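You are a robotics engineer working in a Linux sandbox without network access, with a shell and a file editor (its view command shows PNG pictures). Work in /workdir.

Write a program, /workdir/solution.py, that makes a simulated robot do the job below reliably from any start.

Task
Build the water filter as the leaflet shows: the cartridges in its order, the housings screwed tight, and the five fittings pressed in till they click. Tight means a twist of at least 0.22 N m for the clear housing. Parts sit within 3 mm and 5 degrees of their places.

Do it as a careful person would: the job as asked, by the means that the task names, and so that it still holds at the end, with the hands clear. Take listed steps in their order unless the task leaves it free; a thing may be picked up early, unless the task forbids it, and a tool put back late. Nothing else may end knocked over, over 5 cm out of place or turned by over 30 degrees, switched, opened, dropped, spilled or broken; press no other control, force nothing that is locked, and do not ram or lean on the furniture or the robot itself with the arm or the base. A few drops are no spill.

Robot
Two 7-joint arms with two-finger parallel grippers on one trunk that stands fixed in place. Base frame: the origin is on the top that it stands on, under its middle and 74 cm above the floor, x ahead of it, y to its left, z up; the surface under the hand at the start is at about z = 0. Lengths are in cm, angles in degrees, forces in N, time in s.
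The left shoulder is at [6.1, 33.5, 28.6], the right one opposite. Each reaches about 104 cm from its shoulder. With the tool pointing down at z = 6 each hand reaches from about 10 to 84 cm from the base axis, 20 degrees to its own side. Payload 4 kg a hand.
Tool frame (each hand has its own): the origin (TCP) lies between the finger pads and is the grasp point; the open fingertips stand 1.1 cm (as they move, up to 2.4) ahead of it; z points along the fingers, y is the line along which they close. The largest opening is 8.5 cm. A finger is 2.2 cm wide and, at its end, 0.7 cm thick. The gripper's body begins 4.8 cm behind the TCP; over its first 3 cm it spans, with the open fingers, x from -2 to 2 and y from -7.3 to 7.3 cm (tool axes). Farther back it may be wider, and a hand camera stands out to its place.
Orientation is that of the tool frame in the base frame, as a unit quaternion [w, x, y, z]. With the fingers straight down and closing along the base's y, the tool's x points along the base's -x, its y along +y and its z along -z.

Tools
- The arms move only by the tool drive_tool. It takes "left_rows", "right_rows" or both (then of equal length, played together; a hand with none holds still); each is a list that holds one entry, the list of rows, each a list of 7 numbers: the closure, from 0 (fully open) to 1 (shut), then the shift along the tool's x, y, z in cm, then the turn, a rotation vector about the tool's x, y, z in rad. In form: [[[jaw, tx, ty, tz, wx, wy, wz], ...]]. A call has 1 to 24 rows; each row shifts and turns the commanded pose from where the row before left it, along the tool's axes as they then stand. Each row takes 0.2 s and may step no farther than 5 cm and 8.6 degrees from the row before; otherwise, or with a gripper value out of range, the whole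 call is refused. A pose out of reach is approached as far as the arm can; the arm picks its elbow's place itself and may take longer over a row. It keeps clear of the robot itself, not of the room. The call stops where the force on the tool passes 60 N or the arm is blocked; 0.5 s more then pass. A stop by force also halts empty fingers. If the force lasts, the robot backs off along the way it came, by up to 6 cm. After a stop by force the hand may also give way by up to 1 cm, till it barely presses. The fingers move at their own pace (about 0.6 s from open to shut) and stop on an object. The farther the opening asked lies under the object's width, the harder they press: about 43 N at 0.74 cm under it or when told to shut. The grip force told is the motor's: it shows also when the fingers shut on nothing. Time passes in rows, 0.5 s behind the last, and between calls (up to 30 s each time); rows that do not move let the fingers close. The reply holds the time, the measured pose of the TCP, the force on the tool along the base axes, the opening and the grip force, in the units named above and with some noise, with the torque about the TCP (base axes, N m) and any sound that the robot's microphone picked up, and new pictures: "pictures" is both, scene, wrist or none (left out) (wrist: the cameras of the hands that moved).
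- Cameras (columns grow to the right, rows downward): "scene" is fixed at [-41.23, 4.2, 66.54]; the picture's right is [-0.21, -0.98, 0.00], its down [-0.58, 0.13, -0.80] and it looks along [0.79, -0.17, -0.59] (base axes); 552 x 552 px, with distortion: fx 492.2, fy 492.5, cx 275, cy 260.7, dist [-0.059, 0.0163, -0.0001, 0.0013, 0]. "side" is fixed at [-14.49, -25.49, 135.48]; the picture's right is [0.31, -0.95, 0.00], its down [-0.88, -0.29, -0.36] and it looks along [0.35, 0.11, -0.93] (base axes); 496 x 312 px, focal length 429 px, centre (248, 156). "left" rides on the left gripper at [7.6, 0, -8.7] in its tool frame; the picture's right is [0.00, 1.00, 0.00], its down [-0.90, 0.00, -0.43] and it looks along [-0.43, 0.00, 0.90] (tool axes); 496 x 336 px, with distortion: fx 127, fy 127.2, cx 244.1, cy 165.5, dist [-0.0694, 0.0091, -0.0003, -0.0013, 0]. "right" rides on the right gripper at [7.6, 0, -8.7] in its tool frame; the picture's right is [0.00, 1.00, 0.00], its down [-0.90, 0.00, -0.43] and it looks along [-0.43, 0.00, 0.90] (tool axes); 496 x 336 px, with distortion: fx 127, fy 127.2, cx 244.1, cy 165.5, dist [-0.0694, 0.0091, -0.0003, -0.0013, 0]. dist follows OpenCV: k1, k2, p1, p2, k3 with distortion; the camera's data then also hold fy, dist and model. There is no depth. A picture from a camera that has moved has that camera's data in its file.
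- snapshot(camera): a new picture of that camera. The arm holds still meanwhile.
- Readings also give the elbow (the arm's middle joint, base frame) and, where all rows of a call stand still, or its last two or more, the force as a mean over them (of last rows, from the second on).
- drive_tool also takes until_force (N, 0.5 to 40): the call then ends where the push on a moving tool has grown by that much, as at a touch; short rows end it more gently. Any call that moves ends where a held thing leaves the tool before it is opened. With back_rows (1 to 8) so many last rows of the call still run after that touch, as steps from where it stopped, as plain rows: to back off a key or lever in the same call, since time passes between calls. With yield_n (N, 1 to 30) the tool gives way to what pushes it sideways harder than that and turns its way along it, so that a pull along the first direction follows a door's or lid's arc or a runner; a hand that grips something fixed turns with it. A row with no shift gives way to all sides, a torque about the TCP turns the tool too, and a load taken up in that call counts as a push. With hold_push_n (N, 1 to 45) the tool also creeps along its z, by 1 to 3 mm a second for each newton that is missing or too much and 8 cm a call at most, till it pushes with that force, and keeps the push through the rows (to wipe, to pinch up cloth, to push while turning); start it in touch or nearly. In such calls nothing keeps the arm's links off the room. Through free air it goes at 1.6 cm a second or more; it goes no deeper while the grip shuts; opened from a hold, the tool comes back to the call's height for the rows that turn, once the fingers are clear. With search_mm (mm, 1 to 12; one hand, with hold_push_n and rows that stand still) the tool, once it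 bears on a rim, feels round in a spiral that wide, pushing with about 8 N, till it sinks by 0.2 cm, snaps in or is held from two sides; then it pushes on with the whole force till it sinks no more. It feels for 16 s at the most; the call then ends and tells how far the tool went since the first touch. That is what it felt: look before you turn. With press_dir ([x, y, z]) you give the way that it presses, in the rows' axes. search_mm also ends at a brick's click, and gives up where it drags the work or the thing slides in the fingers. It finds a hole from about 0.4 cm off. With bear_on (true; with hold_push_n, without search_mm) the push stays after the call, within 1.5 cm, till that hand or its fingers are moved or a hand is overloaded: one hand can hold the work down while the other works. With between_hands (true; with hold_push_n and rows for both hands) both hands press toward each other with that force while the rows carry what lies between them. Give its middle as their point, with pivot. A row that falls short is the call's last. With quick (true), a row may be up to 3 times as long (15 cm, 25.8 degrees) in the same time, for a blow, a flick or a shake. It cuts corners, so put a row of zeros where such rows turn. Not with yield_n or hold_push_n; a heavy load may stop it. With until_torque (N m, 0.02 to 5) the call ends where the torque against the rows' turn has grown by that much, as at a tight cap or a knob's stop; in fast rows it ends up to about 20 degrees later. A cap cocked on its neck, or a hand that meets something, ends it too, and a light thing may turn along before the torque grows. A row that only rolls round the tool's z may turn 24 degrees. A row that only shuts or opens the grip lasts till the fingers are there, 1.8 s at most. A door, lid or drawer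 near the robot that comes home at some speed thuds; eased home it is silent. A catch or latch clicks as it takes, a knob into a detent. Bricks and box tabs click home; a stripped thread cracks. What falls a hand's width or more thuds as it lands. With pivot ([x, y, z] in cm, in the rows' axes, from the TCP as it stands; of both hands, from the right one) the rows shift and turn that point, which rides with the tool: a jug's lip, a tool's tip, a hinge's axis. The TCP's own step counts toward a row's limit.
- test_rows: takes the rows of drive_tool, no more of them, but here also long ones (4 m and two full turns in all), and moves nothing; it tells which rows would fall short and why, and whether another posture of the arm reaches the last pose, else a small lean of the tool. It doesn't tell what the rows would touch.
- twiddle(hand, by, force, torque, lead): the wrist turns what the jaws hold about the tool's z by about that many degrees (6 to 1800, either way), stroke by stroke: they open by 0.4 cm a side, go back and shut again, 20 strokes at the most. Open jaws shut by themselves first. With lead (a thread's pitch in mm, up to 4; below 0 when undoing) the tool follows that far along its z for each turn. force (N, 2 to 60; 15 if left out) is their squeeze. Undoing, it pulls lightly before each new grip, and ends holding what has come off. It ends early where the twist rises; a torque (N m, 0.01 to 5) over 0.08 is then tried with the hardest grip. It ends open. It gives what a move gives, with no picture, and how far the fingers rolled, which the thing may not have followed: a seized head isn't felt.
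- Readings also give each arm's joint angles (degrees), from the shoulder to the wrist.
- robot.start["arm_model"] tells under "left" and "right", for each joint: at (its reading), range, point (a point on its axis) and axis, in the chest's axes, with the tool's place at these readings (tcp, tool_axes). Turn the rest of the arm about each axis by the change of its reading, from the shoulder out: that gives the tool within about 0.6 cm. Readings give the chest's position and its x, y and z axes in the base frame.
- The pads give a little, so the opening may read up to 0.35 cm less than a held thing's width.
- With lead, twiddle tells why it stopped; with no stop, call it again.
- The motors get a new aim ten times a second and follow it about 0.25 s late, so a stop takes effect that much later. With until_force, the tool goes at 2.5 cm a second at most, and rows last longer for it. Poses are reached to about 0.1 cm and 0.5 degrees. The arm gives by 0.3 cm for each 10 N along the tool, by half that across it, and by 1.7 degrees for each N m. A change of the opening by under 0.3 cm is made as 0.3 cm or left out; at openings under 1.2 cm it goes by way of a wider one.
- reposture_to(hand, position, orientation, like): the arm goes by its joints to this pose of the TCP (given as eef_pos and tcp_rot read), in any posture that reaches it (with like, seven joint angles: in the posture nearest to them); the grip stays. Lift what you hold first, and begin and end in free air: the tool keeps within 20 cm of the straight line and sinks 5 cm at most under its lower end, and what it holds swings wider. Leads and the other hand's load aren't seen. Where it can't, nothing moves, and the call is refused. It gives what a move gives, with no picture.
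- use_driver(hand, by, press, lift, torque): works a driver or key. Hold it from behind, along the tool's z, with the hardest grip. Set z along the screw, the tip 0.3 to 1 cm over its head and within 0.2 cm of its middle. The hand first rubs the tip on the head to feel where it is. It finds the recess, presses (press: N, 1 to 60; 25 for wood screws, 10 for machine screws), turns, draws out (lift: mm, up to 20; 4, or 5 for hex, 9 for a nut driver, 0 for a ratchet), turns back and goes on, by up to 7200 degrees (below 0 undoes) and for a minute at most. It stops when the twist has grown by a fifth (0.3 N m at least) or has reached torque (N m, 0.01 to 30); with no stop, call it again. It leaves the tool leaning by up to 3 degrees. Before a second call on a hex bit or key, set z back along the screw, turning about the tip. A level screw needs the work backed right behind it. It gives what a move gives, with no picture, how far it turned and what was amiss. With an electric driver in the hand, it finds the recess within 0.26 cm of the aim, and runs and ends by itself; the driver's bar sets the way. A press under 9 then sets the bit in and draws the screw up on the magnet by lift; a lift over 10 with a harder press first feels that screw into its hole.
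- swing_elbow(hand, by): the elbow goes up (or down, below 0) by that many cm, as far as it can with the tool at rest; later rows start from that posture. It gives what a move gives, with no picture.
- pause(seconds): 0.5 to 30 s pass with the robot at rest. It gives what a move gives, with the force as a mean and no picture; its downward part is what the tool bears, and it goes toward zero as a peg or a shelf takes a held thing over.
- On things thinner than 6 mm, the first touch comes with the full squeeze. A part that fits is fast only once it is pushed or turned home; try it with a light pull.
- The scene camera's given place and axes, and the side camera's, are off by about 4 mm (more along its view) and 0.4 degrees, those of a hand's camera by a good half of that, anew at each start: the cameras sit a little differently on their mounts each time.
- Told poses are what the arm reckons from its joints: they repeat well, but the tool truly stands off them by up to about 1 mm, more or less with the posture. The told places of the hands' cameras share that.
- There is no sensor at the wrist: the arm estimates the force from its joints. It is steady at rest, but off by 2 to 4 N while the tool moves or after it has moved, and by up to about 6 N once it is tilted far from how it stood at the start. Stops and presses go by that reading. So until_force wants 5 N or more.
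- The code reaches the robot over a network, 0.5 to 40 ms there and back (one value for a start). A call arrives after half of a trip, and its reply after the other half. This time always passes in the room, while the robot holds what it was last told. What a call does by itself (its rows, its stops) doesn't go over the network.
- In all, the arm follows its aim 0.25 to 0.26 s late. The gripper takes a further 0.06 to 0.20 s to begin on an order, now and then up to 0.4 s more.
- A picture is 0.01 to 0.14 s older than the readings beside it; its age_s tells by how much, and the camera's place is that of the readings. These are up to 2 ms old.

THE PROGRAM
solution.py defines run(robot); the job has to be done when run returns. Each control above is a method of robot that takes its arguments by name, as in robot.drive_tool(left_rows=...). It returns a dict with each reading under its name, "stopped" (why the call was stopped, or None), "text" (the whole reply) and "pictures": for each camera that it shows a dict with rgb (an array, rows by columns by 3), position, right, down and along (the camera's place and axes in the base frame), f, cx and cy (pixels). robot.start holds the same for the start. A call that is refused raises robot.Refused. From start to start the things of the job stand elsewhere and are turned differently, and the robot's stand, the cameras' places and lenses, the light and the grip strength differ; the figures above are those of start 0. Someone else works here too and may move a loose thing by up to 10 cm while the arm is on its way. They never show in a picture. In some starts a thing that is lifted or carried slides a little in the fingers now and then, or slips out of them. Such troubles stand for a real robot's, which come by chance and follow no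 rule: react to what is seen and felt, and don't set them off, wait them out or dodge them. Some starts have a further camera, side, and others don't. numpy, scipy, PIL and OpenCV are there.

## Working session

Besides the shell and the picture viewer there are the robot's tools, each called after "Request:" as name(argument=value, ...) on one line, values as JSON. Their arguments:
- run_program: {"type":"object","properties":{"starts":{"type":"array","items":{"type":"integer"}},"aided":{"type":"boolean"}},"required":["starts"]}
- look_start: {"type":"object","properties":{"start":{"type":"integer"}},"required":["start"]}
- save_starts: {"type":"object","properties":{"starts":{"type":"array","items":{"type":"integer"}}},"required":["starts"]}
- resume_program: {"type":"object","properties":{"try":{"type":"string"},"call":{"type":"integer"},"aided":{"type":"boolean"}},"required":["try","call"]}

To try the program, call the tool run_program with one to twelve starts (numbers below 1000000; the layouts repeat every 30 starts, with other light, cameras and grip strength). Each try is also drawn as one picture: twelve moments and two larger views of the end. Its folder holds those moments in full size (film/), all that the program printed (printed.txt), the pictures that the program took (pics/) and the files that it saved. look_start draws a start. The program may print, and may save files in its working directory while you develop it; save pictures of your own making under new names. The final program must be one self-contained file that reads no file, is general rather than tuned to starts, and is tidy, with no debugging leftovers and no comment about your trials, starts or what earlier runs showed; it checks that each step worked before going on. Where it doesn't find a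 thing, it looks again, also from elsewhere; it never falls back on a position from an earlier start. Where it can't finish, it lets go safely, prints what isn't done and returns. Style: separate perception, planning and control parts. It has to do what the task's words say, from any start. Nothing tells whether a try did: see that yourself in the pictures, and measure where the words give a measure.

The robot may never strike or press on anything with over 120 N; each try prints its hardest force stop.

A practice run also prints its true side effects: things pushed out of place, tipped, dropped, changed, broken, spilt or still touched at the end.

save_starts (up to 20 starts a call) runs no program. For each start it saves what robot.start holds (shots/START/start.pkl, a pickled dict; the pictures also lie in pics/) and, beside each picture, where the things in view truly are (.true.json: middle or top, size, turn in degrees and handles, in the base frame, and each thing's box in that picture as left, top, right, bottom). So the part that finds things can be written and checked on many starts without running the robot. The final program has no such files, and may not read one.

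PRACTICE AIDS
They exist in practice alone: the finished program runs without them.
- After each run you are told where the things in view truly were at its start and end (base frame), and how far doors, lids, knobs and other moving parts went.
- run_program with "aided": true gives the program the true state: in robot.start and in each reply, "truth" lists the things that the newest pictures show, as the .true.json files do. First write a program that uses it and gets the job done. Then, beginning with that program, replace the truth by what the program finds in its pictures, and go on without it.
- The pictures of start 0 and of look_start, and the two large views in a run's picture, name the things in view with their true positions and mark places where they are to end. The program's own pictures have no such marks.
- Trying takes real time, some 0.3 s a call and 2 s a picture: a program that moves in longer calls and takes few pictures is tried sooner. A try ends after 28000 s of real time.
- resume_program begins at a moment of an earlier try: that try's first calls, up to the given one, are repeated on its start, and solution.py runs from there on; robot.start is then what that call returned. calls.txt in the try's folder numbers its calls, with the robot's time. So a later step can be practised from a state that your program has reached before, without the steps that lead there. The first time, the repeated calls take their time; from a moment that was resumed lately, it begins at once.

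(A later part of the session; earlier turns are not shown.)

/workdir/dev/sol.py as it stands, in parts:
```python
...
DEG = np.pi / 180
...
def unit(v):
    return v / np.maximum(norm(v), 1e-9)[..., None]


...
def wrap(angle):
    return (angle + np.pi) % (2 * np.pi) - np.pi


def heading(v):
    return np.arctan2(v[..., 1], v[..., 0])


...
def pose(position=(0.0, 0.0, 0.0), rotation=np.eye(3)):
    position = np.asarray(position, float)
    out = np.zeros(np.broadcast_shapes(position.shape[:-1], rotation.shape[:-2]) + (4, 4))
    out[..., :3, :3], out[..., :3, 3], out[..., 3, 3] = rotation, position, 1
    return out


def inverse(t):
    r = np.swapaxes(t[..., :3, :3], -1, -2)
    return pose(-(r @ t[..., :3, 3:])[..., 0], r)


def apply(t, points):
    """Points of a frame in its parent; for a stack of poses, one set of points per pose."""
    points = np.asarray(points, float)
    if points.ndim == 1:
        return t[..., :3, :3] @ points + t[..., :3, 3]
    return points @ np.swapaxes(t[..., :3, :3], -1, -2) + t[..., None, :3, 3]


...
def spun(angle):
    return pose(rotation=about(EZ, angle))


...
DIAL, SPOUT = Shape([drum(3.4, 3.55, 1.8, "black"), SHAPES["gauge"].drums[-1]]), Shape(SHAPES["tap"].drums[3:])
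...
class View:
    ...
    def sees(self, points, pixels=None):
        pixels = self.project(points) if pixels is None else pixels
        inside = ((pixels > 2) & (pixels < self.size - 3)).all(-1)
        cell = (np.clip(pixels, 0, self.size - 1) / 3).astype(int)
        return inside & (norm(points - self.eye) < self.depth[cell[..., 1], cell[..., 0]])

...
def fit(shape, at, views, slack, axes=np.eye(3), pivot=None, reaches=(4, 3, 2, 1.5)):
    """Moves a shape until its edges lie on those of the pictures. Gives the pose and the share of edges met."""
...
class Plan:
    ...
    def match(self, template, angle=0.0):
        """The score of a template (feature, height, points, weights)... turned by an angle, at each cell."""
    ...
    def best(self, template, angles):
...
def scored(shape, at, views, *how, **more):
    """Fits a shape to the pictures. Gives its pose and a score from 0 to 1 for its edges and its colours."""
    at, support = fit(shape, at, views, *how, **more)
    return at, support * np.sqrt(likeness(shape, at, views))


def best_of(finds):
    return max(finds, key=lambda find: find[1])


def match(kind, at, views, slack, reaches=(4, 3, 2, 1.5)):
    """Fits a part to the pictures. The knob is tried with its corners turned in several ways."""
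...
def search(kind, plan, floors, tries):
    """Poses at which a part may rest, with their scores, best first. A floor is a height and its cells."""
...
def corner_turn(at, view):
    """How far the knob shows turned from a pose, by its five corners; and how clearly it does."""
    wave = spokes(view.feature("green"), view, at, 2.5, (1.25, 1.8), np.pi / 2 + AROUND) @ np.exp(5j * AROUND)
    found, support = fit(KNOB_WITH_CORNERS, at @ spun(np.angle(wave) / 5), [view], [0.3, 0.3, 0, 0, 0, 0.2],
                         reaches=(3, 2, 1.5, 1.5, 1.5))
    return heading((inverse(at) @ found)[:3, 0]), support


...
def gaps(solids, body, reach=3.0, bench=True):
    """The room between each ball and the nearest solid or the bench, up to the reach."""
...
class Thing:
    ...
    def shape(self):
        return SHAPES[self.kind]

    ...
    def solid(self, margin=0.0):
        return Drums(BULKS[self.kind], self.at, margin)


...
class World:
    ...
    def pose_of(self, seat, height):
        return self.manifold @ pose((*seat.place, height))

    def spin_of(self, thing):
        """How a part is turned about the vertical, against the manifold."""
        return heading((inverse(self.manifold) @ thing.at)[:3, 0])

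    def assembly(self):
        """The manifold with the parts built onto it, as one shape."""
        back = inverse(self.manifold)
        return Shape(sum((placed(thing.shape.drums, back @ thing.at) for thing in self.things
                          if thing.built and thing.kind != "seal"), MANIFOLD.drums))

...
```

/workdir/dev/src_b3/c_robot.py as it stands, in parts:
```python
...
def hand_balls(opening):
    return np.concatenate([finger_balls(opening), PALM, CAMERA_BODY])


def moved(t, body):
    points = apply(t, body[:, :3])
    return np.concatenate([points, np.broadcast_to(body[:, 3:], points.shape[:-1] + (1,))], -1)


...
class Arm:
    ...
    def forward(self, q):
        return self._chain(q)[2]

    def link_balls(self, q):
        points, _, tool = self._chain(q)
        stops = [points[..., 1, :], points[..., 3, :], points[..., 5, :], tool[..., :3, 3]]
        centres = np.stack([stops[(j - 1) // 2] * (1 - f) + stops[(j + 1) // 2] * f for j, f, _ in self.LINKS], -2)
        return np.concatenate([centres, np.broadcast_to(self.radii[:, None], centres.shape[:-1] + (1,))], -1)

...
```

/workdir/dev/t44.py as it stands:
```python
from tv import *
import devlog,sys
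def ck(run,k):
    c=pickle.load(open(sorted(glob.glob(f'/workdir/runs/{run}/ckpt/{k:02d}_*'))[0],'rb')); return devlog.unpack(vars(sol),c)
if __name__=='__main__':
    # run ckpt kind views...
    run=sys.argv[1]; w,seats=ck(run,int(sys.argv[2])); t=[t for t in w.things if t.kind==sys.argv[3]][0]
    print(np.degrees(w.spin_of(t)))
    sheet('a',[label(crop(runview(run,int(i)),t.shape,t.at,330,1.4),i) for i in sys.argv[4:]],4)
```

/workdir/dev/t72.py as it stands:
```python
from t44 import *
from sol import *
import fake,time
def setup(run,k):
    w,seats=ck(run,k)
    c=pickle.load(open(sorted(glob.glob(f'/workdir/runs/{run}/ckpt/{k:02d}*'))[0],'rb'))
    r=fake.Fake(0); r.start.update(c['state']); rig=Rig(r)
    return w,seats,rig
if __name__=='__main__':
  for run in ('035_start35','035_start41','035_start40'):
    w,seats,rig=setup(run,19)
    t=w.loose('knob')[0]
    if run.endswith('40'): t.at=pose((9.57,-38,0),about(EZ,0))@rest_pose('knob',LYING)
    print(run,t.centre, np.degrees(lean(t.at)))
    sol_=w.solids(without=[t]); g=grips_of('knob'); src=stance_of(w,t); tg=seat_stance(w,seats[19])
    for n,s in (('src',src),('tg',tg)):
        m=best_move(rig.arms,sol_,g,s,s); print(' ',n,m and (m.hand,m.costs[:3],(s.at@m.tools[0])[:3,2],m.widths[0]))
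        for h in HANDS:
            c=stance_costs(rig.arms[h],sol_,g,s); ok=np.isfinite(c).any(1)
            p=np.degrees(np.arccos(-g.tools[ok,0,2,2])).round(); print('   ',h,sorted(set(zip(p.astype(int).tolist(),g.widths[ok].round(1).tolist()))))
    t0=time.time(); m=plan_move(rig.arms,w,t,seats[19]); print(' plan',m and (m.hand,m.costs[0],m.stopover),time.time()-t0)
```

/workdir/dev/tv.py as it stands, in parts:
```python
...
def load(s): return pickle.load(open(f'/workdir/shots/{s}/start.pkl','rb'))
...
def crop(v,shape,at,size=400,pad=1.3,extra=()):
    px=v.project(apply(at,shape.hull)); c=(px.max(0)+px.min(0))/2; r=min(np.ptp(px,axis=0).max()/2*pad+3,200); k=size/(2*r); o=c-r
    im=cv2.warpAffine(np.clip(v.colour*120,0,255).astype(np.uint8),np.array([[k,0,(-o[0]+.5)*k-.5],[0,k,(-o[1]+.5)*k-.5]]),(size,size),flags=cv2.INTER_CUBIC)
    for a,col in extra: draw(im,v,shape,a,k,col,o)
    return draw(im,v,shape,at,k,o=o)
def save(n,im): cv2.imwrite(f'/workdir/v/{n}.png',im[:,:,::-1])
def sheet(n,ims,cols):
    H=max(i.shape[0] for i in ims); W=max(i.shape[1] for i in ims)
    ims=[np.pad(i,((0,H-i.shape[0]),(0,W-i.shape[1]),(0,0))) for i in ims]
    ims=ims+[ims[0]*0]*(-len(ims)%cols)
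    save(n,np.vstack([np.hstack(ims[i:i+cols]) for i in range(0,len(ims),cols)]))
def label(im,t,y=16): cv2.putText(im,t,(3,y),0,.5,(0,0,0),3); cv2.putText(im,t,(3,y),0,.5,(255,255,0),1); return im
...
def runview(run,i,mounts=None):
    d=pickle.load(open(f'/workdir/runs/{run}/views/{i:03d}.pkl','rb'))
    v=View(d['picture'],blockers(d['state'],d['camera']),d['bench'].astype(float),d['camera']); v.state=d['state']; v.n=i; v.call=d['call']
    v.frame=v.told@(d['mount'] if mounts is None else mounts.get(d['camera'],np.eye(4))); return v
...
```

```bash
cd /workdir/dev; ./lg 035_start41 995 1017 s | cut -c1-150; cat > t80.py <<'E'
from t72 import *
run='035_start41'; w,seats,rig=setup(run,19)
t=[t for t in w.things if t.kind=='tap'][0]; print(t.at, np.degrees(w.spin_of(t)))
arm=rig.arms['left']; q=np.radians([58,46,-7,87,31,55,95]); T=arm.forward(q); print(T)
hb=moved(T,hand_balls(1.23)); g=gaps([t.solid()],hb,5,False); i=g.argmin(); print(g.min(),hand_balls(1.23)[i],hb[i])
print(gaps([t.solid()],arm.link_balls(q),5,False).min())
print(apply(inverse(T),apply(t.at,np.r_[t.shape.a])))
ims=[crop(runview(run,i),t.shape,t.at,400,1.2) for i in (179,181,183,184)]
im=cv2.imread(f'/workdir/runs/{run}/film/11_1796s.png')[:,:,::-1]; print(im.shape)
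sheet('a',ims,4); save('b',im)
E
python3 t80.py; sed -n 1,70p src/c_robot.py
```

```text
grasp width 0.88 of 0.70 error [-0.03 -0.03 0.03] force [1.9 1.2 3.6] grip 53.7
#1006 l n7 {uf7.0} t1694 p[29.03,-3.78,9.36] F[-0.1,1.3,4.4] w1.23 !r7 touch; the commanded pose now lies on the row's line,as far along as the tool g
press push 0 off [0.04 0.04 0.12] w 1.23 clicks 0
press push 8 off [0.02 0.01 0.11] w 1.29 clicks 0
press push 14 off [0.01 0. 0.1 ] w 1.29 clicks 0
press push 23 off [0. 0. 0.09] w 1.29 clicks 0
press push 29 off [0. 0. 0.08] w 1.29 clicks 0
#1011 l n1 t1698 p[29.0,-3.8,9.19] F[4.7,11.8,39.9] w1.33 heard: snap
press push 36 off [0.01 0.02 -0.05] w 1.33 clicks 1
inspect tap score 0.25 off [0. 0. 0.] lean 2.2
SEAT 19 the knob call 1017 t 1703 cpu 118
[[ 0.59  0.8   0.01 28.46]
 [-0.8   0.59  0.04 -3.8 ]
 [ 0.02 -0.03  1.    3.  ]
 [ 0.    0.    0.    1.  ]] 42.04973983329165
[[-0.96 -0.07  0.28 39.35]
 [-0.01  0.98  0.21 -7.67]
 [-0.29  0.19 -0.94  7.61]
 [ 0.    0.    0.    1.  ]]
1.5132562972614725 [  8.4   0.  -10.1   2.1] [28.49 -9.81 14.69  2.1 ]
5.0
[[ 11.73   3.61   2.1 ]
 [ 11.37   3.88   0.98]
 [ 10.67   4.42  -1.2 ]
 [  8.33   6.25  -8.53]
 [  7.65   5.98  -9.55]
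 [  6.63   4.81 -10.01]
 [  5.86   3.42  -9.66]
 [  5.79   2.63  -8.69]]
(400, 640, 3)
# The hand, in the tool's frame. Bodies are sets of balls: rows of x, y, z, radius.
FULL_OPENING, PAD_LENGTH, PAD_HALF_WIDTH = 8.5, 3.75, 1.1
CAMERA_AT = np.array([7.6, 0.0, -8.7])


def tip_reach(opening):
    """How far the fingertips stand ahead of the TCP."""
    return np.sqrt(5.7 ** 2 - (3.7 - (FULL_OPENING - opening) / 2) ** 2) - 3.24


def balls(xs, ys, zs, radius):
    points = np.stack(grid(xs, ys, zs), -1)
    return np.c_[points, np.full(len(points), radius)]


def strut(a, b, count, xs, radius):
    return np.concatenate([balls(xs, [y], [z], radius) for y, z in np.linspace(a, b, count)])


def finger_balls(opening):
    face, tip = opening / 2, tip_reach(opening)
    knee, heel = (face + 0.77, tip - 4.45), (face + 2.57, tip - 5.1)
    crank = (1 - opening / FULL_OPENING) * 0.8 - 0.12
    knuckle = (3.06 + 3.17 * np.cos(crank), -8.35 + 3.17 * np.sin(crank))
    one = np.concatenate([
        balls([-0.75, 0, 0.75], [face + 0.36], tip - np.array([0.36, 1.1, 1.85]), 0.36),
        balls([-1.1, 1.1], [face, face + 0.7], [tip], 0.0),
        balls([-0.65, 0.65], [face + 0.68], tip - np.array([2.5, 3.4]), 0.68),
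        strut(knee, heel, 3, [-1.25, 0, 1.25], 0.72),
        strut(heel, knuckle, 5, [-1.25, 0, 1.25], 0.72)[3:],
        strut((1.32, -7.75), knee, 6, [-1.25, 1.25], 0.7)[4:-2]])
    return np.concatenate([one, one * [1, -1, 1, 1]])


PALM = np.concatenate([
    balls([0], [-1, 1], [-6.7], 1.95), balls([0], [-2.6, 0, 2.6], [-8.3], 2.1),
    balls([-1.9, 1.9], [-1.2, 1.2], [-10.7], 1.9), balls([0], [0], [-12.2, -14.5], 4.0),
    balls([-4.4], [-1.3, 1.3], [-9.5, -11.0], 1.5), balls([6.6], [-3.0, 0, 3.0], [-15.6], 2.4)])
CAMERA_BODY = np.array([[8.4, 0, -10.1, 2.1], [5.5, 0, -11.8, 1.2]])


def hand_balls(opening):
    return np.concatenate([finger_balls(opening), PALM, CAMERA_BODY])


def moved(t, body):
    points = apply(t, body[:, :3])
    return np.concatenate([points, np.broadcast_to(body[:, 3:], points.shape[:-1] + (1,))], -1)


MAST_FOOT = np.concatenate([
    np.c_[2.9 * direction(np.arange(10) * np.pi / 5) + 2.2 * EZ, np.full(10, 2.6)], balls([0], [0], [6], 3.0),
    balls(np.linspace(-9.8, 6.5, 11), [-1.5, 1.5], [9.8], 1.4)])
MAST_POLE = np.concatenate([np.c_[np.linspace((0.5, 0, 12), (-18, 0, 78), 24), np.full(24, 2.4)],
                            balls([-13], [-4.5, 4.5], [82], 6.0)])


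class Arm:
    """Kinematics of one arm. All methods take stacks of joint vectors or poses."""

    LINKS = ((1, 0.0, 6.0), (2, 0.2, 5.2), (2, 0.38, 4.9), (2, 0.56, 4.9), (2, 0.76, 5.0), (3, 0.0, 6.6),
             (4, 0.28, 4.9), (4, 0.5, 4.4), (4, 0.73, 4.3), (5, 0.0, 5.6), (6, 0.2, 4.2), (6, 0.34, 4.0),
             (6, 0.46, 4.0))

    def __init__(self, model, chest):
        self.limits = np.radians(model["range"])
        self.points, self.axes = np.array(model["point"]) + chest, unit(np.array(model["axis"]))
        self.tool = pose(np.array(model["tcp"]) + chest,
                         Rotation.from_matrix(np.array(model["tool_axes"]).T).as_matrix())
        for i in range(6, -1, -1):
```

View /workdir/runs/035_start41/film/11_1796s.png

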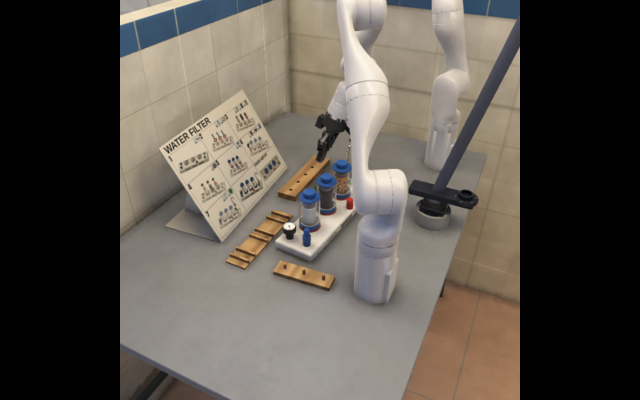

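View /workdir/v/a.png

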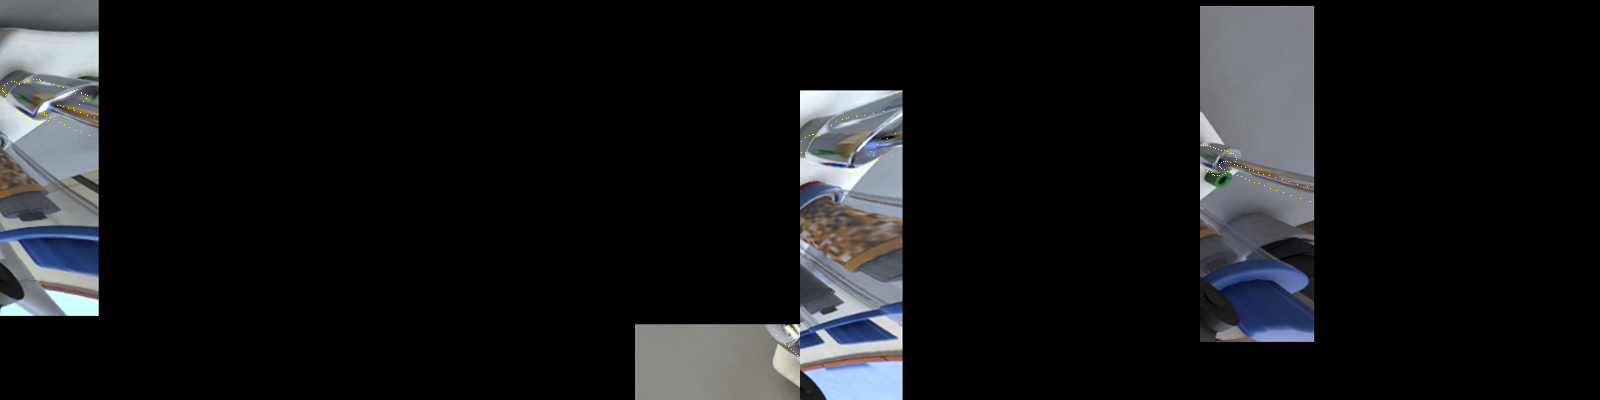

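```bash
cd /workdir/dev; ./lg 035_start41 975 1018 x | grep -v "press push" | cut -c1-130; sed -n '/^def spokes/,/^def find_racks/p' src/d_perception.py; ls ../runs/035_start41/pics | head -3; cat ../runs/035_start41/printed.txt | tail -5
```

```text
#975 swing l n0 {'by': 3.5177679520831617} t1643 p[36.11,59.29,7.5] F[2.8,0.0,1.1] w0.88
#976 l n23 t1649 p[28.89,-8.45,11.08] F[0.4,1.4,1.4] w0.88
#977 view 165 left
#978 l n8 t1651 p[29.8,-10.27,11.36] F[1.7,0.0,0.9] w0.88
#979 view 166 left
in hand 0.28 free 0.28 change [-0. 0. -0.] pitch 0.0 width 0.88
#980 l n15 t1656 p[29.51,-6.83,12.03] F[0.5,1.4,1.7] w0.88
#981 l n11 t1658 p[30.22,-3.99,12.5] F[-1.0,3.4,2.3] w0.88
#982 view 167 left
in hand 0.07 free 0.24 change [-0.03 0. 0.16] pitch -1.7 width 0.88
mouth support 0.44 off axis [0.06 0.08] singles [-0.06 -0.04]0.47 [-0. 0.08]0.55 [0. 0.]0.00
#983 l n1 t1660 p[30.33,-4.11,11.9] F[-1.2,2.4,0.4] w0.88
#984 l n1 {uf7.0} t1660 p[30.4,-4.14,11.42] F[-2.1,2.1,0.2] w0.88
#985 l n1 {uf7.0} t1661 p[30.43,-4.16,10.96] F[-1.2,2.4,0.1] w0.88
lined up [0.02 -0.04 4.64] lean 0.4
#986 l n9 {uf7.0} t1663 p[30.43,-4.1,9.7] F[0.1,3.4,0.6] w0.88
entered False [0.05 0.03 3.37] force [0.1 3.4 0.6]
#987 l n1 {uf7.0} t1664 p[30.42,-4.11,9.61] F[-0.1,2.8,1.2] w0.88
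down [0.1 -0.05 3.28] force [-0.1 2.8 1.2] tips 7.12
#988 l n1 t1665 p[30.39,-4.14,9.61] F[-0.1,2.1,1.3] w2.31
#989 l n3 t1666 p[33.47,-4.47,12.65] F[1.0,0.0,2.4] w2.31
remedy raise_elbow left
#990 swing l n0 {'by': 12.192965132937957} t1669 p[33.55,-4.42,12.62] F[0.5,0.0,2.8] w2.31
#991 l n6 t1671 p[36.45,-6.52,12.35] F[-1.1,0.0,1.0] w2.31
#992 view 168 left
#993 l n5 t1672 p[34.54,1.87,12.32] F[0.0,0.5,2.9] w2.31
#994 view 169 left
inspect tap score 0.23 off [-0. 0. 0.03] lean 1.0
face tap off by 2.3
#995 l n12 t1677 p[28.32,-6.01,21.56] F[1.1,-0.2,0.5] w4.13
#996 l n1 t1678 p[28.27,-6.03,21.3] F[1.1,0.0,0.6] w4.13
#997 l n6 {uf8.0} t1679 p[28.28,-6.13,18.43] F[2.3,-0.6,2.2] w4.13
#998 l n5 {uf8.0} t1681 p[28.31,-6.03,17.19] F[1.7,1.2,3.6] w4.13
#999 l n1 t1682 p[28.31,-6.03,17.18] F[1.9,1.2,3.6] w0.88
grasp width 0.88 of 0.70 error [-0.03 -0.03 0.03] force [1.9 1.2 3.6] grip 53.7
#1000 l n1 t1683 p[28.31,-6.03,17.18] F[1.8,1.2,3.6] w3.25
#1001 l n3 t1684 p[28.3,-6.07,21.61] F[0.1,1.2,1.1] w3.25
#1002 l n14 t1688 p[31.58,-3.36,14.08] F[1.2,0.2,3.4] w1.23
#1003 l n1 t1688 p[31.45,-3.42,13.87] F[1.5,1.2,3.7] w1.23
#1004 l n7 {uf8.0} t1690 p[29.54,-3.7,11.45] F[-0.3,1.1,3.1] w1.23
#1005 l n5 {uf8.0} t1692 p[29.03,-3.89,10.34] F[-1.0,1.8,3.5] w1.23
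#1006 l n7 {uf7.0} t1694 p[29.03,-3.78,9.36] F[-0.1,1.3,4.4] w1.23 !r7 touch; the commanded pose now lies on the row's line,as far
#1007 l n1 t1695 p[29.01,-3.81,9.35] F[1.4,4.1,12.4] w1.29
#1008 l n1 t1695 p[29.0,-3.82,9.34] F[2.1,6.2,18.9] w1.29
#1009 l n1 t1696 p[28.99,-3.82,9.33] F[3.3,7.1,27.3] w1.29
#1010 l n1 t1697 p[28.99,-3.82,9.32] F[2.7,8.4,33.7] w1.29
#1011 l n1 t1698 p[29.0,-3.8,9.19] F[4.7,11.8,39.9] w1.33 heard: snap
#1012 l n1 t1698 p[28.37,-4.01,9.3] F[0.4,1.4,2.8] w1.23
#1013 l n1 t1699 p[28.4,-3.94,10.32] F[0.0,2.0,2.7] w1.23
#1014 l n4 t1700 p[31.74,-3.41,14.23] F[1.8,1.0,1.7] w1.23
#1015 l n3 t1702 p[37.31,-8.05,14.11] F[-1.2,1.0,2.3] w1.23
#1016 view 170 left
inspect tap score 0.25 off [0. 0. 0.] lean 2.2
#1017 pause r n0 {'seconds': 0.5} t1703 p[62.93,-33.5,54.05] F[-0.5,0.8,-0.5] w3.81
SEAT 19 the knob call 1017 t 1703 cpu 118
#1018 l n5 t1709 p[43.49,-3.22,7.37] F[0.3,-1.2,0.4] w1.23
def spokes(image, view, at, z, radii, angles):
    """An image's mean along each of some spokes on a part's top."""
    points = np.linspace(*radii, 6)[:, None, None] * direction(angles.ravel()) + z * EZ
    return sample(image, view.project(apply(at, points.reshape(-1, 3)))).reshape(6, *angles.shape).mean(0)


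def dial_turn(at, view):
    """How far the gauge shows turned from a pose, by its needle and then by its scale; and how clearly it does."""
    at = fit(DIAL, at, [view], [0.3, 0.3, 0, 0, 0, 0], at[:3, :3], reaches=(4, 3, 2, 1.5))[0]
    needle = spokes(view.feature("needle"), view, at, 3.6, (0.45, 1.15), NEEDLE + AROUND)
    wave = np.maximum(needle - np.percentile(needle, 85), 0) @ np.exp(1j * AROUND)
    ticks = NEEDLE + np.angle(wave) + TICK * (AROUND[::3] / (2 * np.pi) - np.arange(1, 11)[:, None])
    shade = -spokes(view.colour.mean(-1), view, at, 3.6, (1.15, 1.4), ticks).mean(0)
    return np.angle(wave) + np.angle(shade @ np.exp(1j * AROUND[::3])) * TICK / (2 * np.pi), abs(wave)


def corner_turn(at, view):
    """How far the knob shows turned from a pose, by its five corners; and how clearly it does."""
    wave = spokes(view.feature("green"), view, at, 2.5, (1.25, 1.8), np.pi / 2 + AROUND) @ np.exp(5j * AROUND)
    found, support = fit(KNOB_WITH_CORNERS, at @ spun(np.angle(wave) / 5), [view], [0.3, 0.3, 0, 0, 0, 0.2],
                         reaches=(3, 2, 1.5, 1.5, 1.5))
    return heading((inverse(at) @ found)[:3, 0]), support


def facing(kind, at, views):
    """The part's pose, turned about its axis to the way that the pictures show it to face."""
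    if kind not in FACES or kind != "gauge" and lean(at) > 20 * DEG:
        return at
    if kind == "tap":
        finds = [scored(SPOUT, at @ spun(spin), views, [0.02, 0.02, 0.2, 0.05, 0.05, 0.2], pivot=at[:3, 3])
                 for spin in AROUND[::5]]
        return best_of(finds + [(finds[0][0], 1.15 * finds[0][1])])[0]
    wave, face = 0j, apply(at, SHAPES[kind].hull[-16:])
    for view in views:
        frontal = unit(view.eye - face.mean(0)) @ at[:3, 2]
        if frontal > 0.2 and view.sees(face).all():
            turn, clearness = (dial_turn if kind == "gauge" else corner_turn)(at, view)
            wave += frontal ** 6 * view.scale(face[0]) * clearness * np.exp(1j * FACES[kind] * turn)
    return at @ spun(np.angle(wave) / FACES[kind])


def find_racks(plan, allowed, known):
000_left.json
000_left.png
000_right.json
```

```bash
cd /workdir; ls shots/0 shots/0/pics; python3 - <<'E'
import json,glob
d=json.load(open(glob.glob('/workdir/shots/0/pics/*scene.true.json')[0]))
for t in (d if isinstance(d,list) else d.get('things',d)): print(str(t)[:200])
E
cat dev/x_job.py; cat dev/dd
```

```text
shots/0:
pics
start.pkl

shots/0/pics:
000_left.json
000_left.png
000_left.true.json
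000_right.json
000_right.png
000_right.true.json
000_scene.json
000_scene.png
000_scene.true.json
000_side.json
000_side.png
000_side.true.json
{'name': 'red seal', 'centre': [23.8, 14.5, 1.9], 'size': [6.0, 6.0, 0.5], 'yaw': -37.0, 'tilt': 0, 'foot_top_z': [1.6, 2.1], 'box': [122, 330, 157, 356]}
{'name': 'core tube', 'centre': [10.1, 3.0, 5.6], 'size': [1.4, 1.3, 8.8], 'yaw': -28.0, 'tilt': 0, 'foot_top_z': [1.2, 10.0], 'box': [203, 354, 216, 398]}
{'name': 'white cartridge', 'centre': [14.6, 24.6, 3.6], 'size': [3.9, 3.8, 7.2], 'yaw': 178.0, 'tilt': 0, 'foot_top_z': [0.0, 7.2], 'box': [56, 361, 92, 409]}
{'name': 'grey collar', 'centre': [26.6, -25.9, 0.6], 'size': [3.1, 3.1, 1.2], 'yaw': -165.0, 'tilt': 0, 'foot_top_z': [0.0, 1.2], 'box': [340, 298, 357, 313]}
{'name': 'red seal', 'centre': [31.0, 9.1, 1.9], 'size': [6.0, 6.0, 0.5], 'yaw': -37.0, 'tilt': 0, 'foot_top_z': [1.6, 2.1], 'box': [153, 300, 184, 323]}
{'name': 'core tube', 'centre': [12.5, 7.6, 5.6], 'size': [1.4, 1.3, 8.8], 'yaw': -28.0, 'tilt': 0, 'foot_top_z': [1.2, 10.0], 'box': [173, 347, 188, 391]}
{'name': 'black cartridge', 'centre': [3.8, -12.0, 3.6], 'size': [3.9, 3.8, 7.2], 'yaw': -74.0, 'tilt': 0, 'foot_top_z': [0.0, 7.2], 'box': [300, 375, 327, 425]}
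{'name': 'grey collar', 'centre': [36.0, -50.5, 0.6], 'size': [3.1, 3.1, 1.2], 'yaw': 177.0, 'tilt': 0, 'foot_top_z': [0.0, 1.2]}
{'name': 'red seal', 'centre': [38.2, 3.8, 1.9], 'size': [6.0, 6.0, 0.5], 'yaw': -37.0, 'tilt': 0, 'foot_top_z': [1.6, 2.1], 'box': [178, 274, 207, 294]}
{'name': 'core tube', 'centre': [15.0, 12.2, 5.6], 'size': [1.4, 1.3, 8.8], 'yaw': -28.0, 'tilt': 0, 'foot_top_z': [1.2, 10.0], 'box': [142, 341, 159, 384]}
{'name': 'orange cartridge', 'centre': [24.1, 26.3, 3.6], 'size': [3.9, 3.8, 7.2], 'yaw': 155.0, 'tilt': 0, 'foot_top_z': [0.0, 7.2], 'box': [53, 321, 87, 363]}
{'name': 'grey collar', 'centre': [41.9, -46.9, 0.6], 'size': [3.1, 3.1, 1.2], 'yaw': 145.0, 'tilt': 0, 'foot_top_z': [0.0, 1.2], 'box': [405, 242, 419, 255]}
{'name': 'clear housing', 'centre': [55.1, -37.0, 2.9], 'size': [5.8, 5.8, 11.0], 'yaw': -141.0, 'tilt': 90, 'foot_top_z': [0.0, 5.8], 'box': [328, 197, 376, 232]}
{'name': 'clear housing', 'centre': [30.1, -37.5, 2.9], 'size': [5.8, 5.8, 11.0], 'yaw': -3.0, 'tilt': 90, 'foot_top_z': [0.0, 5.8], 'box': [377, 255, 419, 305]}
{'name': 'clear housing', 'centre': [65.2, -41.7, 2.9], 'size': [5.8, 5.8, 11.0], 'yaw': -169.0, 'tilt': 90, 'foot_top_z': [0.0, 5.8], 'box': [337, 174, 375, 210]}
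{'name': 'pressure gauge', 'centre': [21.1, -19.4, 1.8], 'size': [3.6, 3.6, 3.6], 'yaw': -1.0, 'tilt': 0, 'foot_top_z': [0.0, 3.6], 'box': [315, 312, 336, 333]}
import sys; sys.path.insert(0,'/workdir/dev')
import devlog
_run=run
def run(robot):
    devlog.job(globals(),robot,_run)
#!/bin/bash
# dd layouts... : dry runs, two at a time
printf '%s\n' "$@" | xargs -P2 -I{} sh -c 'timeout 500 python3 dry.py {} $V 2>&1 | tr "\n" " " | cut -c1-${W:-500} > /tmp/d{}.txt'
for l in "$@"; do cat /tmp/d$l.txt; done
```

View /workdir/runs/035_start36/film.png

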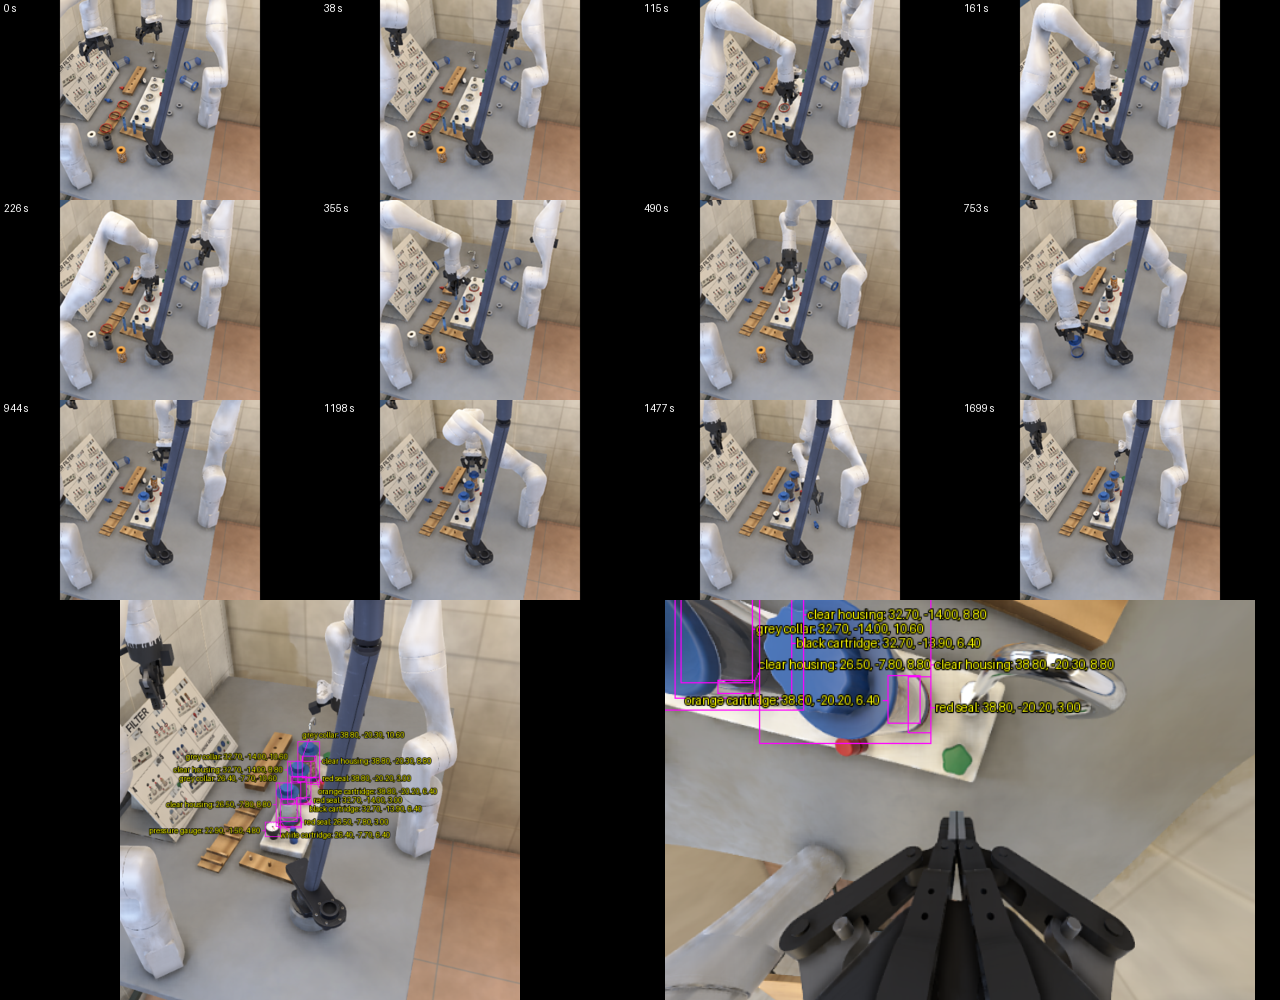

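```bash
cd /workdir/dev; cat > t81.py <<'E'
from t44 import *
from sol import *
import re
ims=[]
for d in sorted(glob.glob(f'/workdir/runs/{sys.argv[1]}_start*')):
    run=d.split('/')[-1]; L=open(d+'/log.txt').read().splitlines(); seat=None; vs=[]; after={}; last=0
    for l in L:
        m=re.match(r'SEAT (\d+)',l)
        if m: seat=int(m[1])
        m=re.search(r'view (\d+) (left|right)',l)
        if m: vs.append(int(m[1]))
        if 'heard: snap' in l and seat: after[seat]=len(vs)
    if 18 not in after or not glob.glob(d+'/ckpt/19*'): print(run,'no tap'); continue
    w,seats=ck(run,19); out=[]; best=None
    for k in vs[after[18]:]:
        v=runview(run,k); home=w.pose_of(seats[18],3.0)
        if not v.sees(apply(home,SPOUT.a)).all(): continue
        m,sup=fit(w.assembly(),w.manifold,[v],[0.5,0.5,0,0,0,0.02],reaches=(5,3,1.5))
        if sup<0.2: continue
        home=m@pose((*seats[18].place,3.0))
        at,s=best_of(scored(SPOUT,home@spun(a*DEG),[v],[0.02,0.02,0.1,0.02,0.02,0.2],pivot=home[:3,3]) for a in (-10,-5,0,5,10))
        tip=apply(inverse(home),apply(at,SPOUT.a[[0,-1]])); out.append((round(s,2),round(np.degrees(heading(tip[1]-tip[0])),1)))
        steep=-(unit(apply(home,(2.2,0,13))-v.eye))[2]
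        if best is None or steep>best[0]: best=(steep,v,home,k)
    kn=''
    if 19 in after:
        for k in vs[after[19]:]:
            v=runview(run,k); m=fit(w.assembly(),w.manifold,[v],[0.5,0.5,0,0,0,0.02],reaches=(5,3,1.5))[0]
            home=m@pose((*seats[19].place,3.0)); a,s=corner_turn(home,v); kn+=f' knob {np.degrees(wrap(5*a)/5):.1f} ({s:.2f})'
    print(run,'tap',sorted(out)[::-1][:5],kn)
    if best: ims.append(label(crop(best[1],SPOUT,best[2],260,1.2),run[-2:]+':'+str(best[3])))
sheet('a',ims,6)
E
python3 t81.py 035
```

```text
035_start30 tap [(np.float64(0.41), np.float64(2.5)), (np.float64(0.35), np.float64(3.8)), (np.float64(0.31), np.float64(-9.9)), (np.float64(0.24), np.float64(-2.4)), (np.float64(0.24), np.float64(-4.3))]  knob -5.6 (0.63)
035_start31 tap [(np.float64(0.32), np.float64(-8.4)), (np.float64(0.31), np.float64(-2.2)), (np.float64(0.3), np.float64(-7.0)), (np.float64(0.19), np.float64(-6.6))]  knob -0.8 (0.79)
035_start32 tap [(np.float64(0.31), np.float64(-4.5)), (np.float64(0.31), np.float64(-5.7)), (np.float64(0.29), np.float64(-0.5)), (np.float64(0.27), np.float64(-2.0)), (np.float64(0.25), np.float64(-6.1))]  knob -0.2 (0.68)
035_start33 tap [(np.float64(0.38), np.float64(0.1)), (np.float64(0.23), np.float64(0.4)), (np.float64(0.21), np.float64(6.7))]  knob 1.1 (0.68)
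035_start34 tap [(np.float64(0.3), np.float64(-0.3)), (np.float64(0.29), np.float64(-0.9)), (np.float64(0.28), np.float64(1.1)), (np.float64(0.26), np.float64(-0.1)), (np.float64(0.25), np.float64(-3.3))]  knob 3.3 (0.68)
035_start35 tap [(np.float64(0.28), np.float64(-4.7)), (np.float64(0.26), np.float64(9.5)), (np.float64(0.26), np.float64(-4.4)), (np.float64(0.26), np.float64(-4.7)), (np.float64(0.24), np.float64(-4.1))] 
035_start36 tap [(np.float64(0.23), np.float64(-6.0)), (np.float64(0.22), np.float64(5.0)), (np.float64(0.21), np.float64(-2.6))]  knob -2.1 (0.68)
035_start37 tap [(np.float64(0.29), np.float64(-1.0)), (np.float64(0.26), np.float64(0.8)), (np.float64(0.25), np.float64(7.5)), (np.float64(0.21), np.float64(-5.0)), (np.float64(0.2), np.float64(-1.5))]  knob -0.9 (0.71)
035_start38 tap [(np.float64(0.54), np.float64(-0.4)), (np.float64(0.45), np.float64(-1.3)), (np.float64(0.34), np.float64(-5.3)), (np.float64(0.24), np.float64(8.5))]  knob -3.5 (0.56)
035_start39 tap [(np.float64(0.26), np.float64(-0.5)), (np.float64(0.26), np.float64(-1.1)), (np.float64(0.24), np.float64(0.4)), (np.float64(0.23), np.float64(-8.0))]  knob 1.6 (0.56)
035_start40 tap [(np.float64(0.31), np.float64(0.8)), (np.float64(0.27), np.float64(3.8)), (np.float64(0.27), np.float64(0.5)), (np.float64(0.25), np.float64(-8.1))] 
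035_start41 tap [(np.float64(0.24), np.float64(9.7))] 
```

View /workdir/v/a.png

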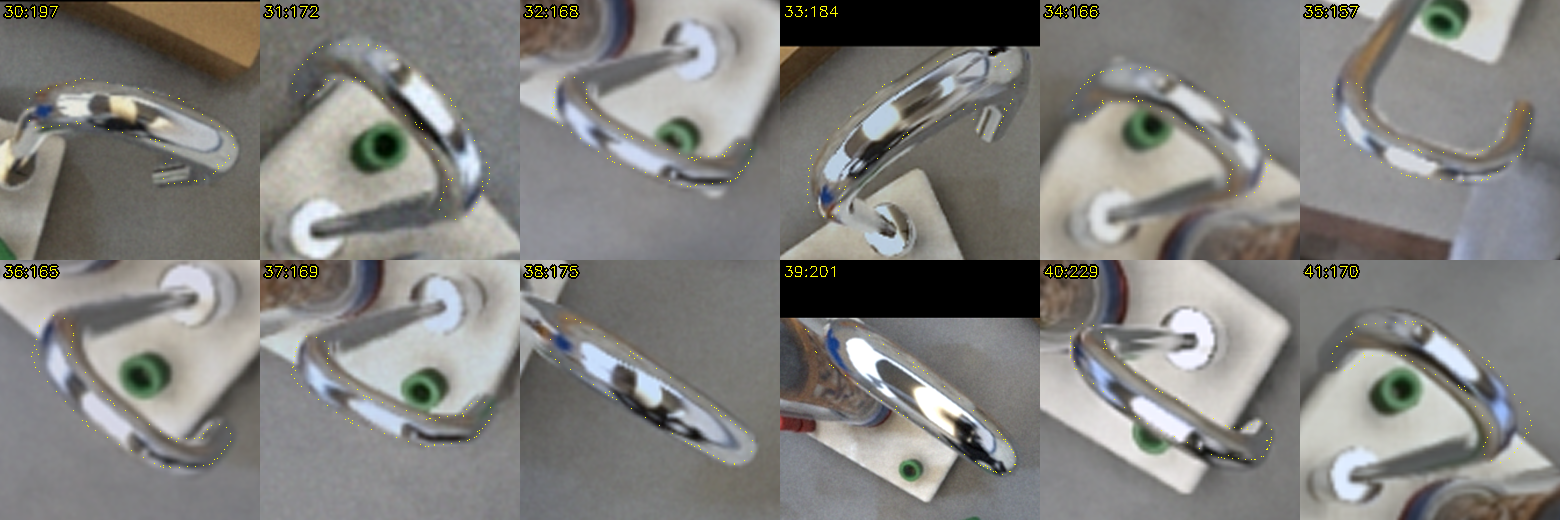

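```bash
cd /workdir/runs; for s in 30 31 32 33 34 36 37 38 39; do echo $s $(grep -h "face knob\|face tap" 035_start$s/log.txt | awk '{print $2,$5}'); done; cd ../dev; ./lg 035_start30 1098 1140 x | cut -c1-120 | tail -42
```

```text
30 tap 0.2 knob 2.6 knob 3.5 knob 0.9
31 tap -16.0 tap 17.9 tap 6.8 knob 0.9
32 tap 5.0 knob 0.4
33 tap 3.8 knob 20.7 knob 0.9
34 tap 152.0 tap 0.5 knob -1.4
36 tap -1.4 knob -0.6
37 tap -0.8 knob -2.3 knob 0.4
38 tap 0.8 knob 1.2
39 tap -0.3 knob 0.3
#1111 r n2 {uf7.0} t1886 p[40.51,-28.28,8.88] F[-1.8,-0.7,-1.4] w3.03
#1112 r n1 {uf7.0} t1887 p[40.55,-28.3,8.37] F[-1.1,-0.3,-1.2] w3.03
lined up [0.02 -0.03 4.58] lean 0.3
#1113 r n8 {uf7.0} t1888 p[40.55,-28.29,7.77] F[-1.7,-1.0,0.7] w3.03 !r7 touch; the commanded pose now lies on the row's
entered True [0.02 -0.02 3.98] force [-1.7 -1. 0.7]
#1114 r n3 {'hold_push_n': 10,'search_mm': 4,'press_dir': [-0.2574913850447378,-0.002850812481557219,0.9662763887707999]
entered False [-0.1 -0.02 3.1 ] force [-0.9 -0.8 1.5]
down [-0.11 -0.03 3.1 ] force [-0.9 -0.8 1.5] tips 4.28
#1115 r n1 t1892 p[40.49,-28.28,6.88] F[-0.9,-1.0,0.6] w4.74
#1116 r n4 t1894 p[40.77,-29.67,12.24] F[-0.5,-2.5,-0.7] w4.74
#1117 r n3 t1895 p[40.37,-32.42,11.16] F[-4.0,-0.4,0.3] w4.74
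#1118 view 191 right
#1119 r n5 t1897 p[42.45,-35.57,7.14] F[-1.8,-1.1,0.0] w4.74
#1120 view 192 right
bore covered 1.00
inspect knob score 0.26 off [0.02 -0.13 -0. ] lean 0.0
face knob off by 2.6
#1121 r n5 t1899 p[40.76,-31.4,12.04] F[-0.2,-0.6,0.1] w5.33
#1122 r n1 t1900 p[40.74,-31.12,11.78] F[-1.1,-2.2,-0.4] w5.33
#1123 r n9 {uf8.0} t1902 p[40.45,-29.1,8.25] F[-1.0,-1.4,1.3] w5.33
#1124 r n5 {uf8.0} t1904 p[40.35,-28.59,7.15] F[-0.2,-1.8,-1.1] w5.33
#1125 r n1 t1905 p[40.46,-28.6,7.2] F[1.7,-0.3,1.4] w3.0
grasp width 3.00 of 3.10 error [-0.05 0.08 -0.04] force [1.7 -0.3 1.4] grip 44.3
#1126 r n1 t1906 p[40.5,-28.61,7.2] F[2.2,-1.0,-0.5] w3.0
#1127 r n1 t1907 p[40.36,-28.65,7.16] F[0.3,-0.9,-1.2] w4.11
#1128 r n4 t1908 p[40.92,-31.39,11.95] F[-2.1,-0.2,-0.3] w4.11
#1129 r n4 t1910 p[40.45,-32.37,11.24] F[-1.4,1.1,0.2] w4.11
#1130 view 193 right
#1131 r n5 t1912 p[42.6,-35.69,7.23] F[-1.8,-1.1,0.6] w4.11
#1132 view 194 right
bore covered 1.00
inspect knob score 0.26 off [0.03 -0.01 -0. ] lean 0.0
face knob off by 3.5
#1133 r n5 t1914 p[40.62,-31.37,12.05] F[0.1,-3.1,-1.0] w5.33
#1134 r n1 t1914 p[40.67,-31.17,11.67] F[-1.1,-1.6,-0.2] w5.33
#1135 r n8 {uf8.0} t1917 p[40.36,-29.2,8.27] F[0.2,-1.2,2.2] w5.33
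#1136 r n5 {uf8.0} t1918 p[40.42,-28.54,7.13] F[-0.8,-3.1,1.3] w5.33
#1137 r n1 t1919 p[40.41,-28.55,7.19] F[-1.0,-1.5,1.8] w3.0
grasp width 3.00 of 3.10 error [0.02 0.09 0.02] force [-1. -1.5 1.8] grip 44.7
#1138 r n1 t1920 p[40.49,-28.55,7.21] F[-0.6,1.3,-1.1] w3.0
#1139 r n1 t1922 p[40.45,-28.46,7.2] F[-1.6,-1.6,0.0] w4.11
#1140 r n4 t1923 p[40.94,-31.22,12.04] F[0.2,-1.2,-0.2] w4.11
```

```bash
cd /workdir/dev; cat ed.py; sed -n 1,25p src/a_common.py; sed -n '/^def job/,$p' devlog.py
```

```text
def sub(f,a,b):
    f='/workdir/dev/'+(f if '.' in f else [x for x in __import__('glob').glob('src/*.py') if x.startswith('src/'+f+'_')][0])
    s=open(f).read(); assert s.count(a)==1,(f,a,s.count(a)); open(f,'w').write(s.replace(a,b))
def between(f,a,b,new):
    f='/workdir/dev/'+[x for x in __import__('glob').glob('src/*.py') if x.startswith('src/'+f+'_')][0]
    s=open(f).read(); assert s.count(a)==1,(a,s.count(a)); i=s.index(a); j=s.index(b,i+1) if b else len(s); open(f,'w').write(s[:i]+new+s[j:])
"""Builds the water filter as its leaflet shows.

The file has five parts: geometry, the models of the things, perception, planning and control.
Lengths are in cm, angles in radians unless a name says otherwise, poses are 4 x 4 matrices.
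"""
import os

os.environ.setdefault("OMP_NUM_THREADS", "1")
os.environ.setdefault("OPENBLAS_NUM_THREADS", "1")

from dataclasses import dataclass, field, replace
from functools import lru_cache
from itertools import permutations

import cv2
import numpy as np
from scipy.spatial.distance import cdist
from scipy.spatial.transform import Rotation

cv2.setNumThreads(1)

# ======================================================================================
# Geometry
# ======================================================================================

def job(G,robot,run):
    """runs the job with logs and checkpoints; resumes from the checkpoint that matches robot.start"""
    import glob,json,traceback,builtins
    S=install(G); L=G['LOG']; opts=json.load(open('/workdir/dev/opts.json')); opts.update(opts.get(os.getcwd().split('start')[-1].split('_')[0],{}))
    G['print']=lambda *a:(L('PRINT',*a),builtins.print(f"[{S['n']}]",*a) if opts.get('loud') or str(a[0]).startswith(('Stop','The f')) else None)
    os.makedirs('ckpt',exist_ok=True); B=G['Builder']; inst=B.install; seats_in_order=G['seats_in_order']; box={}
    def sio(order): box['seats']=seats_in_order(order); return box['seats']
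    G['seats_in_order']=sio
    class Enough(Exception): pass
    def install_(self,seat):
        k=box['seats'].index(seat); self.rig.call('pause',seconds=0.5); st=self.rig.state
        pickle.dump(pack(self.world,box['seats'],self.rig,S['n']),open(f"ckpt/{k:02d}_{st['t']:.1f}_{st['left_eef_pos'][0]:.1f}.pkl",'wb'))
        L(f"SEAT {k} {seat.name} call {S['n']} t {st['t']:.0f} cpu {time.process_time():.0f}")
        if k>=opts.get('stop',99): raise Enough()
        if k not in opts.get('skip',[]) and not (k<15 and k%3 in box.setdefault('dead',set())):
            self.ROUNDS=opts.get('rounds',self.ROUNDS)
            inst(self,seat)
            if not seat.done:
                G['print']('GAVE UP',seat.name)
                if seat.thing is None and opts.get('goon'):
                    if 3<=k<15: box['dead'].add(k%3)
                    self.clear_up(); seat.thing=0
        else: seat.thing=0
    B.install=install_
    try:
        if robot.start['t']<1: return run(robot)
        st=robot.start; f=sorted(glob.glob(opts.get('ckpt') or f"/workdir/runs/*/ckpt/*_{st['t']:.1f}_{st['left_eef_pos'][0]:.1f}.pkl"))[0]
        c=pickle.load(open(f,'rb')); S['n']=c['n']; L('resumed',f)
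        robot.start.update({k:c['state'][k] for k in('arm_model','chest position')})
        rig=G['Rig'](robot); rig.mounts,rig.bench,rig.asked,rig.clicks=c['mounts'],c['bench'],c['asked'],c['clicks']
        world,seats=unpack(G,c); box['seats']=seats; pilot=G['Pilot'](rig,world); scout=G['Scout'](rig,pilot,world); b=B(rig,pilot,scout,world)
        k0=int(os.path.basename(f)[:2]); exec(opts.get('hack',''),G,locals())
        for seat in seats[k0:]: b.install(seat)
        G['print']('The filter is built (resumed)')
    except Enough: pass
    except Exception: L(traceback.format_exc()); builtins.print(traceback.format_exc()[-700:])
```

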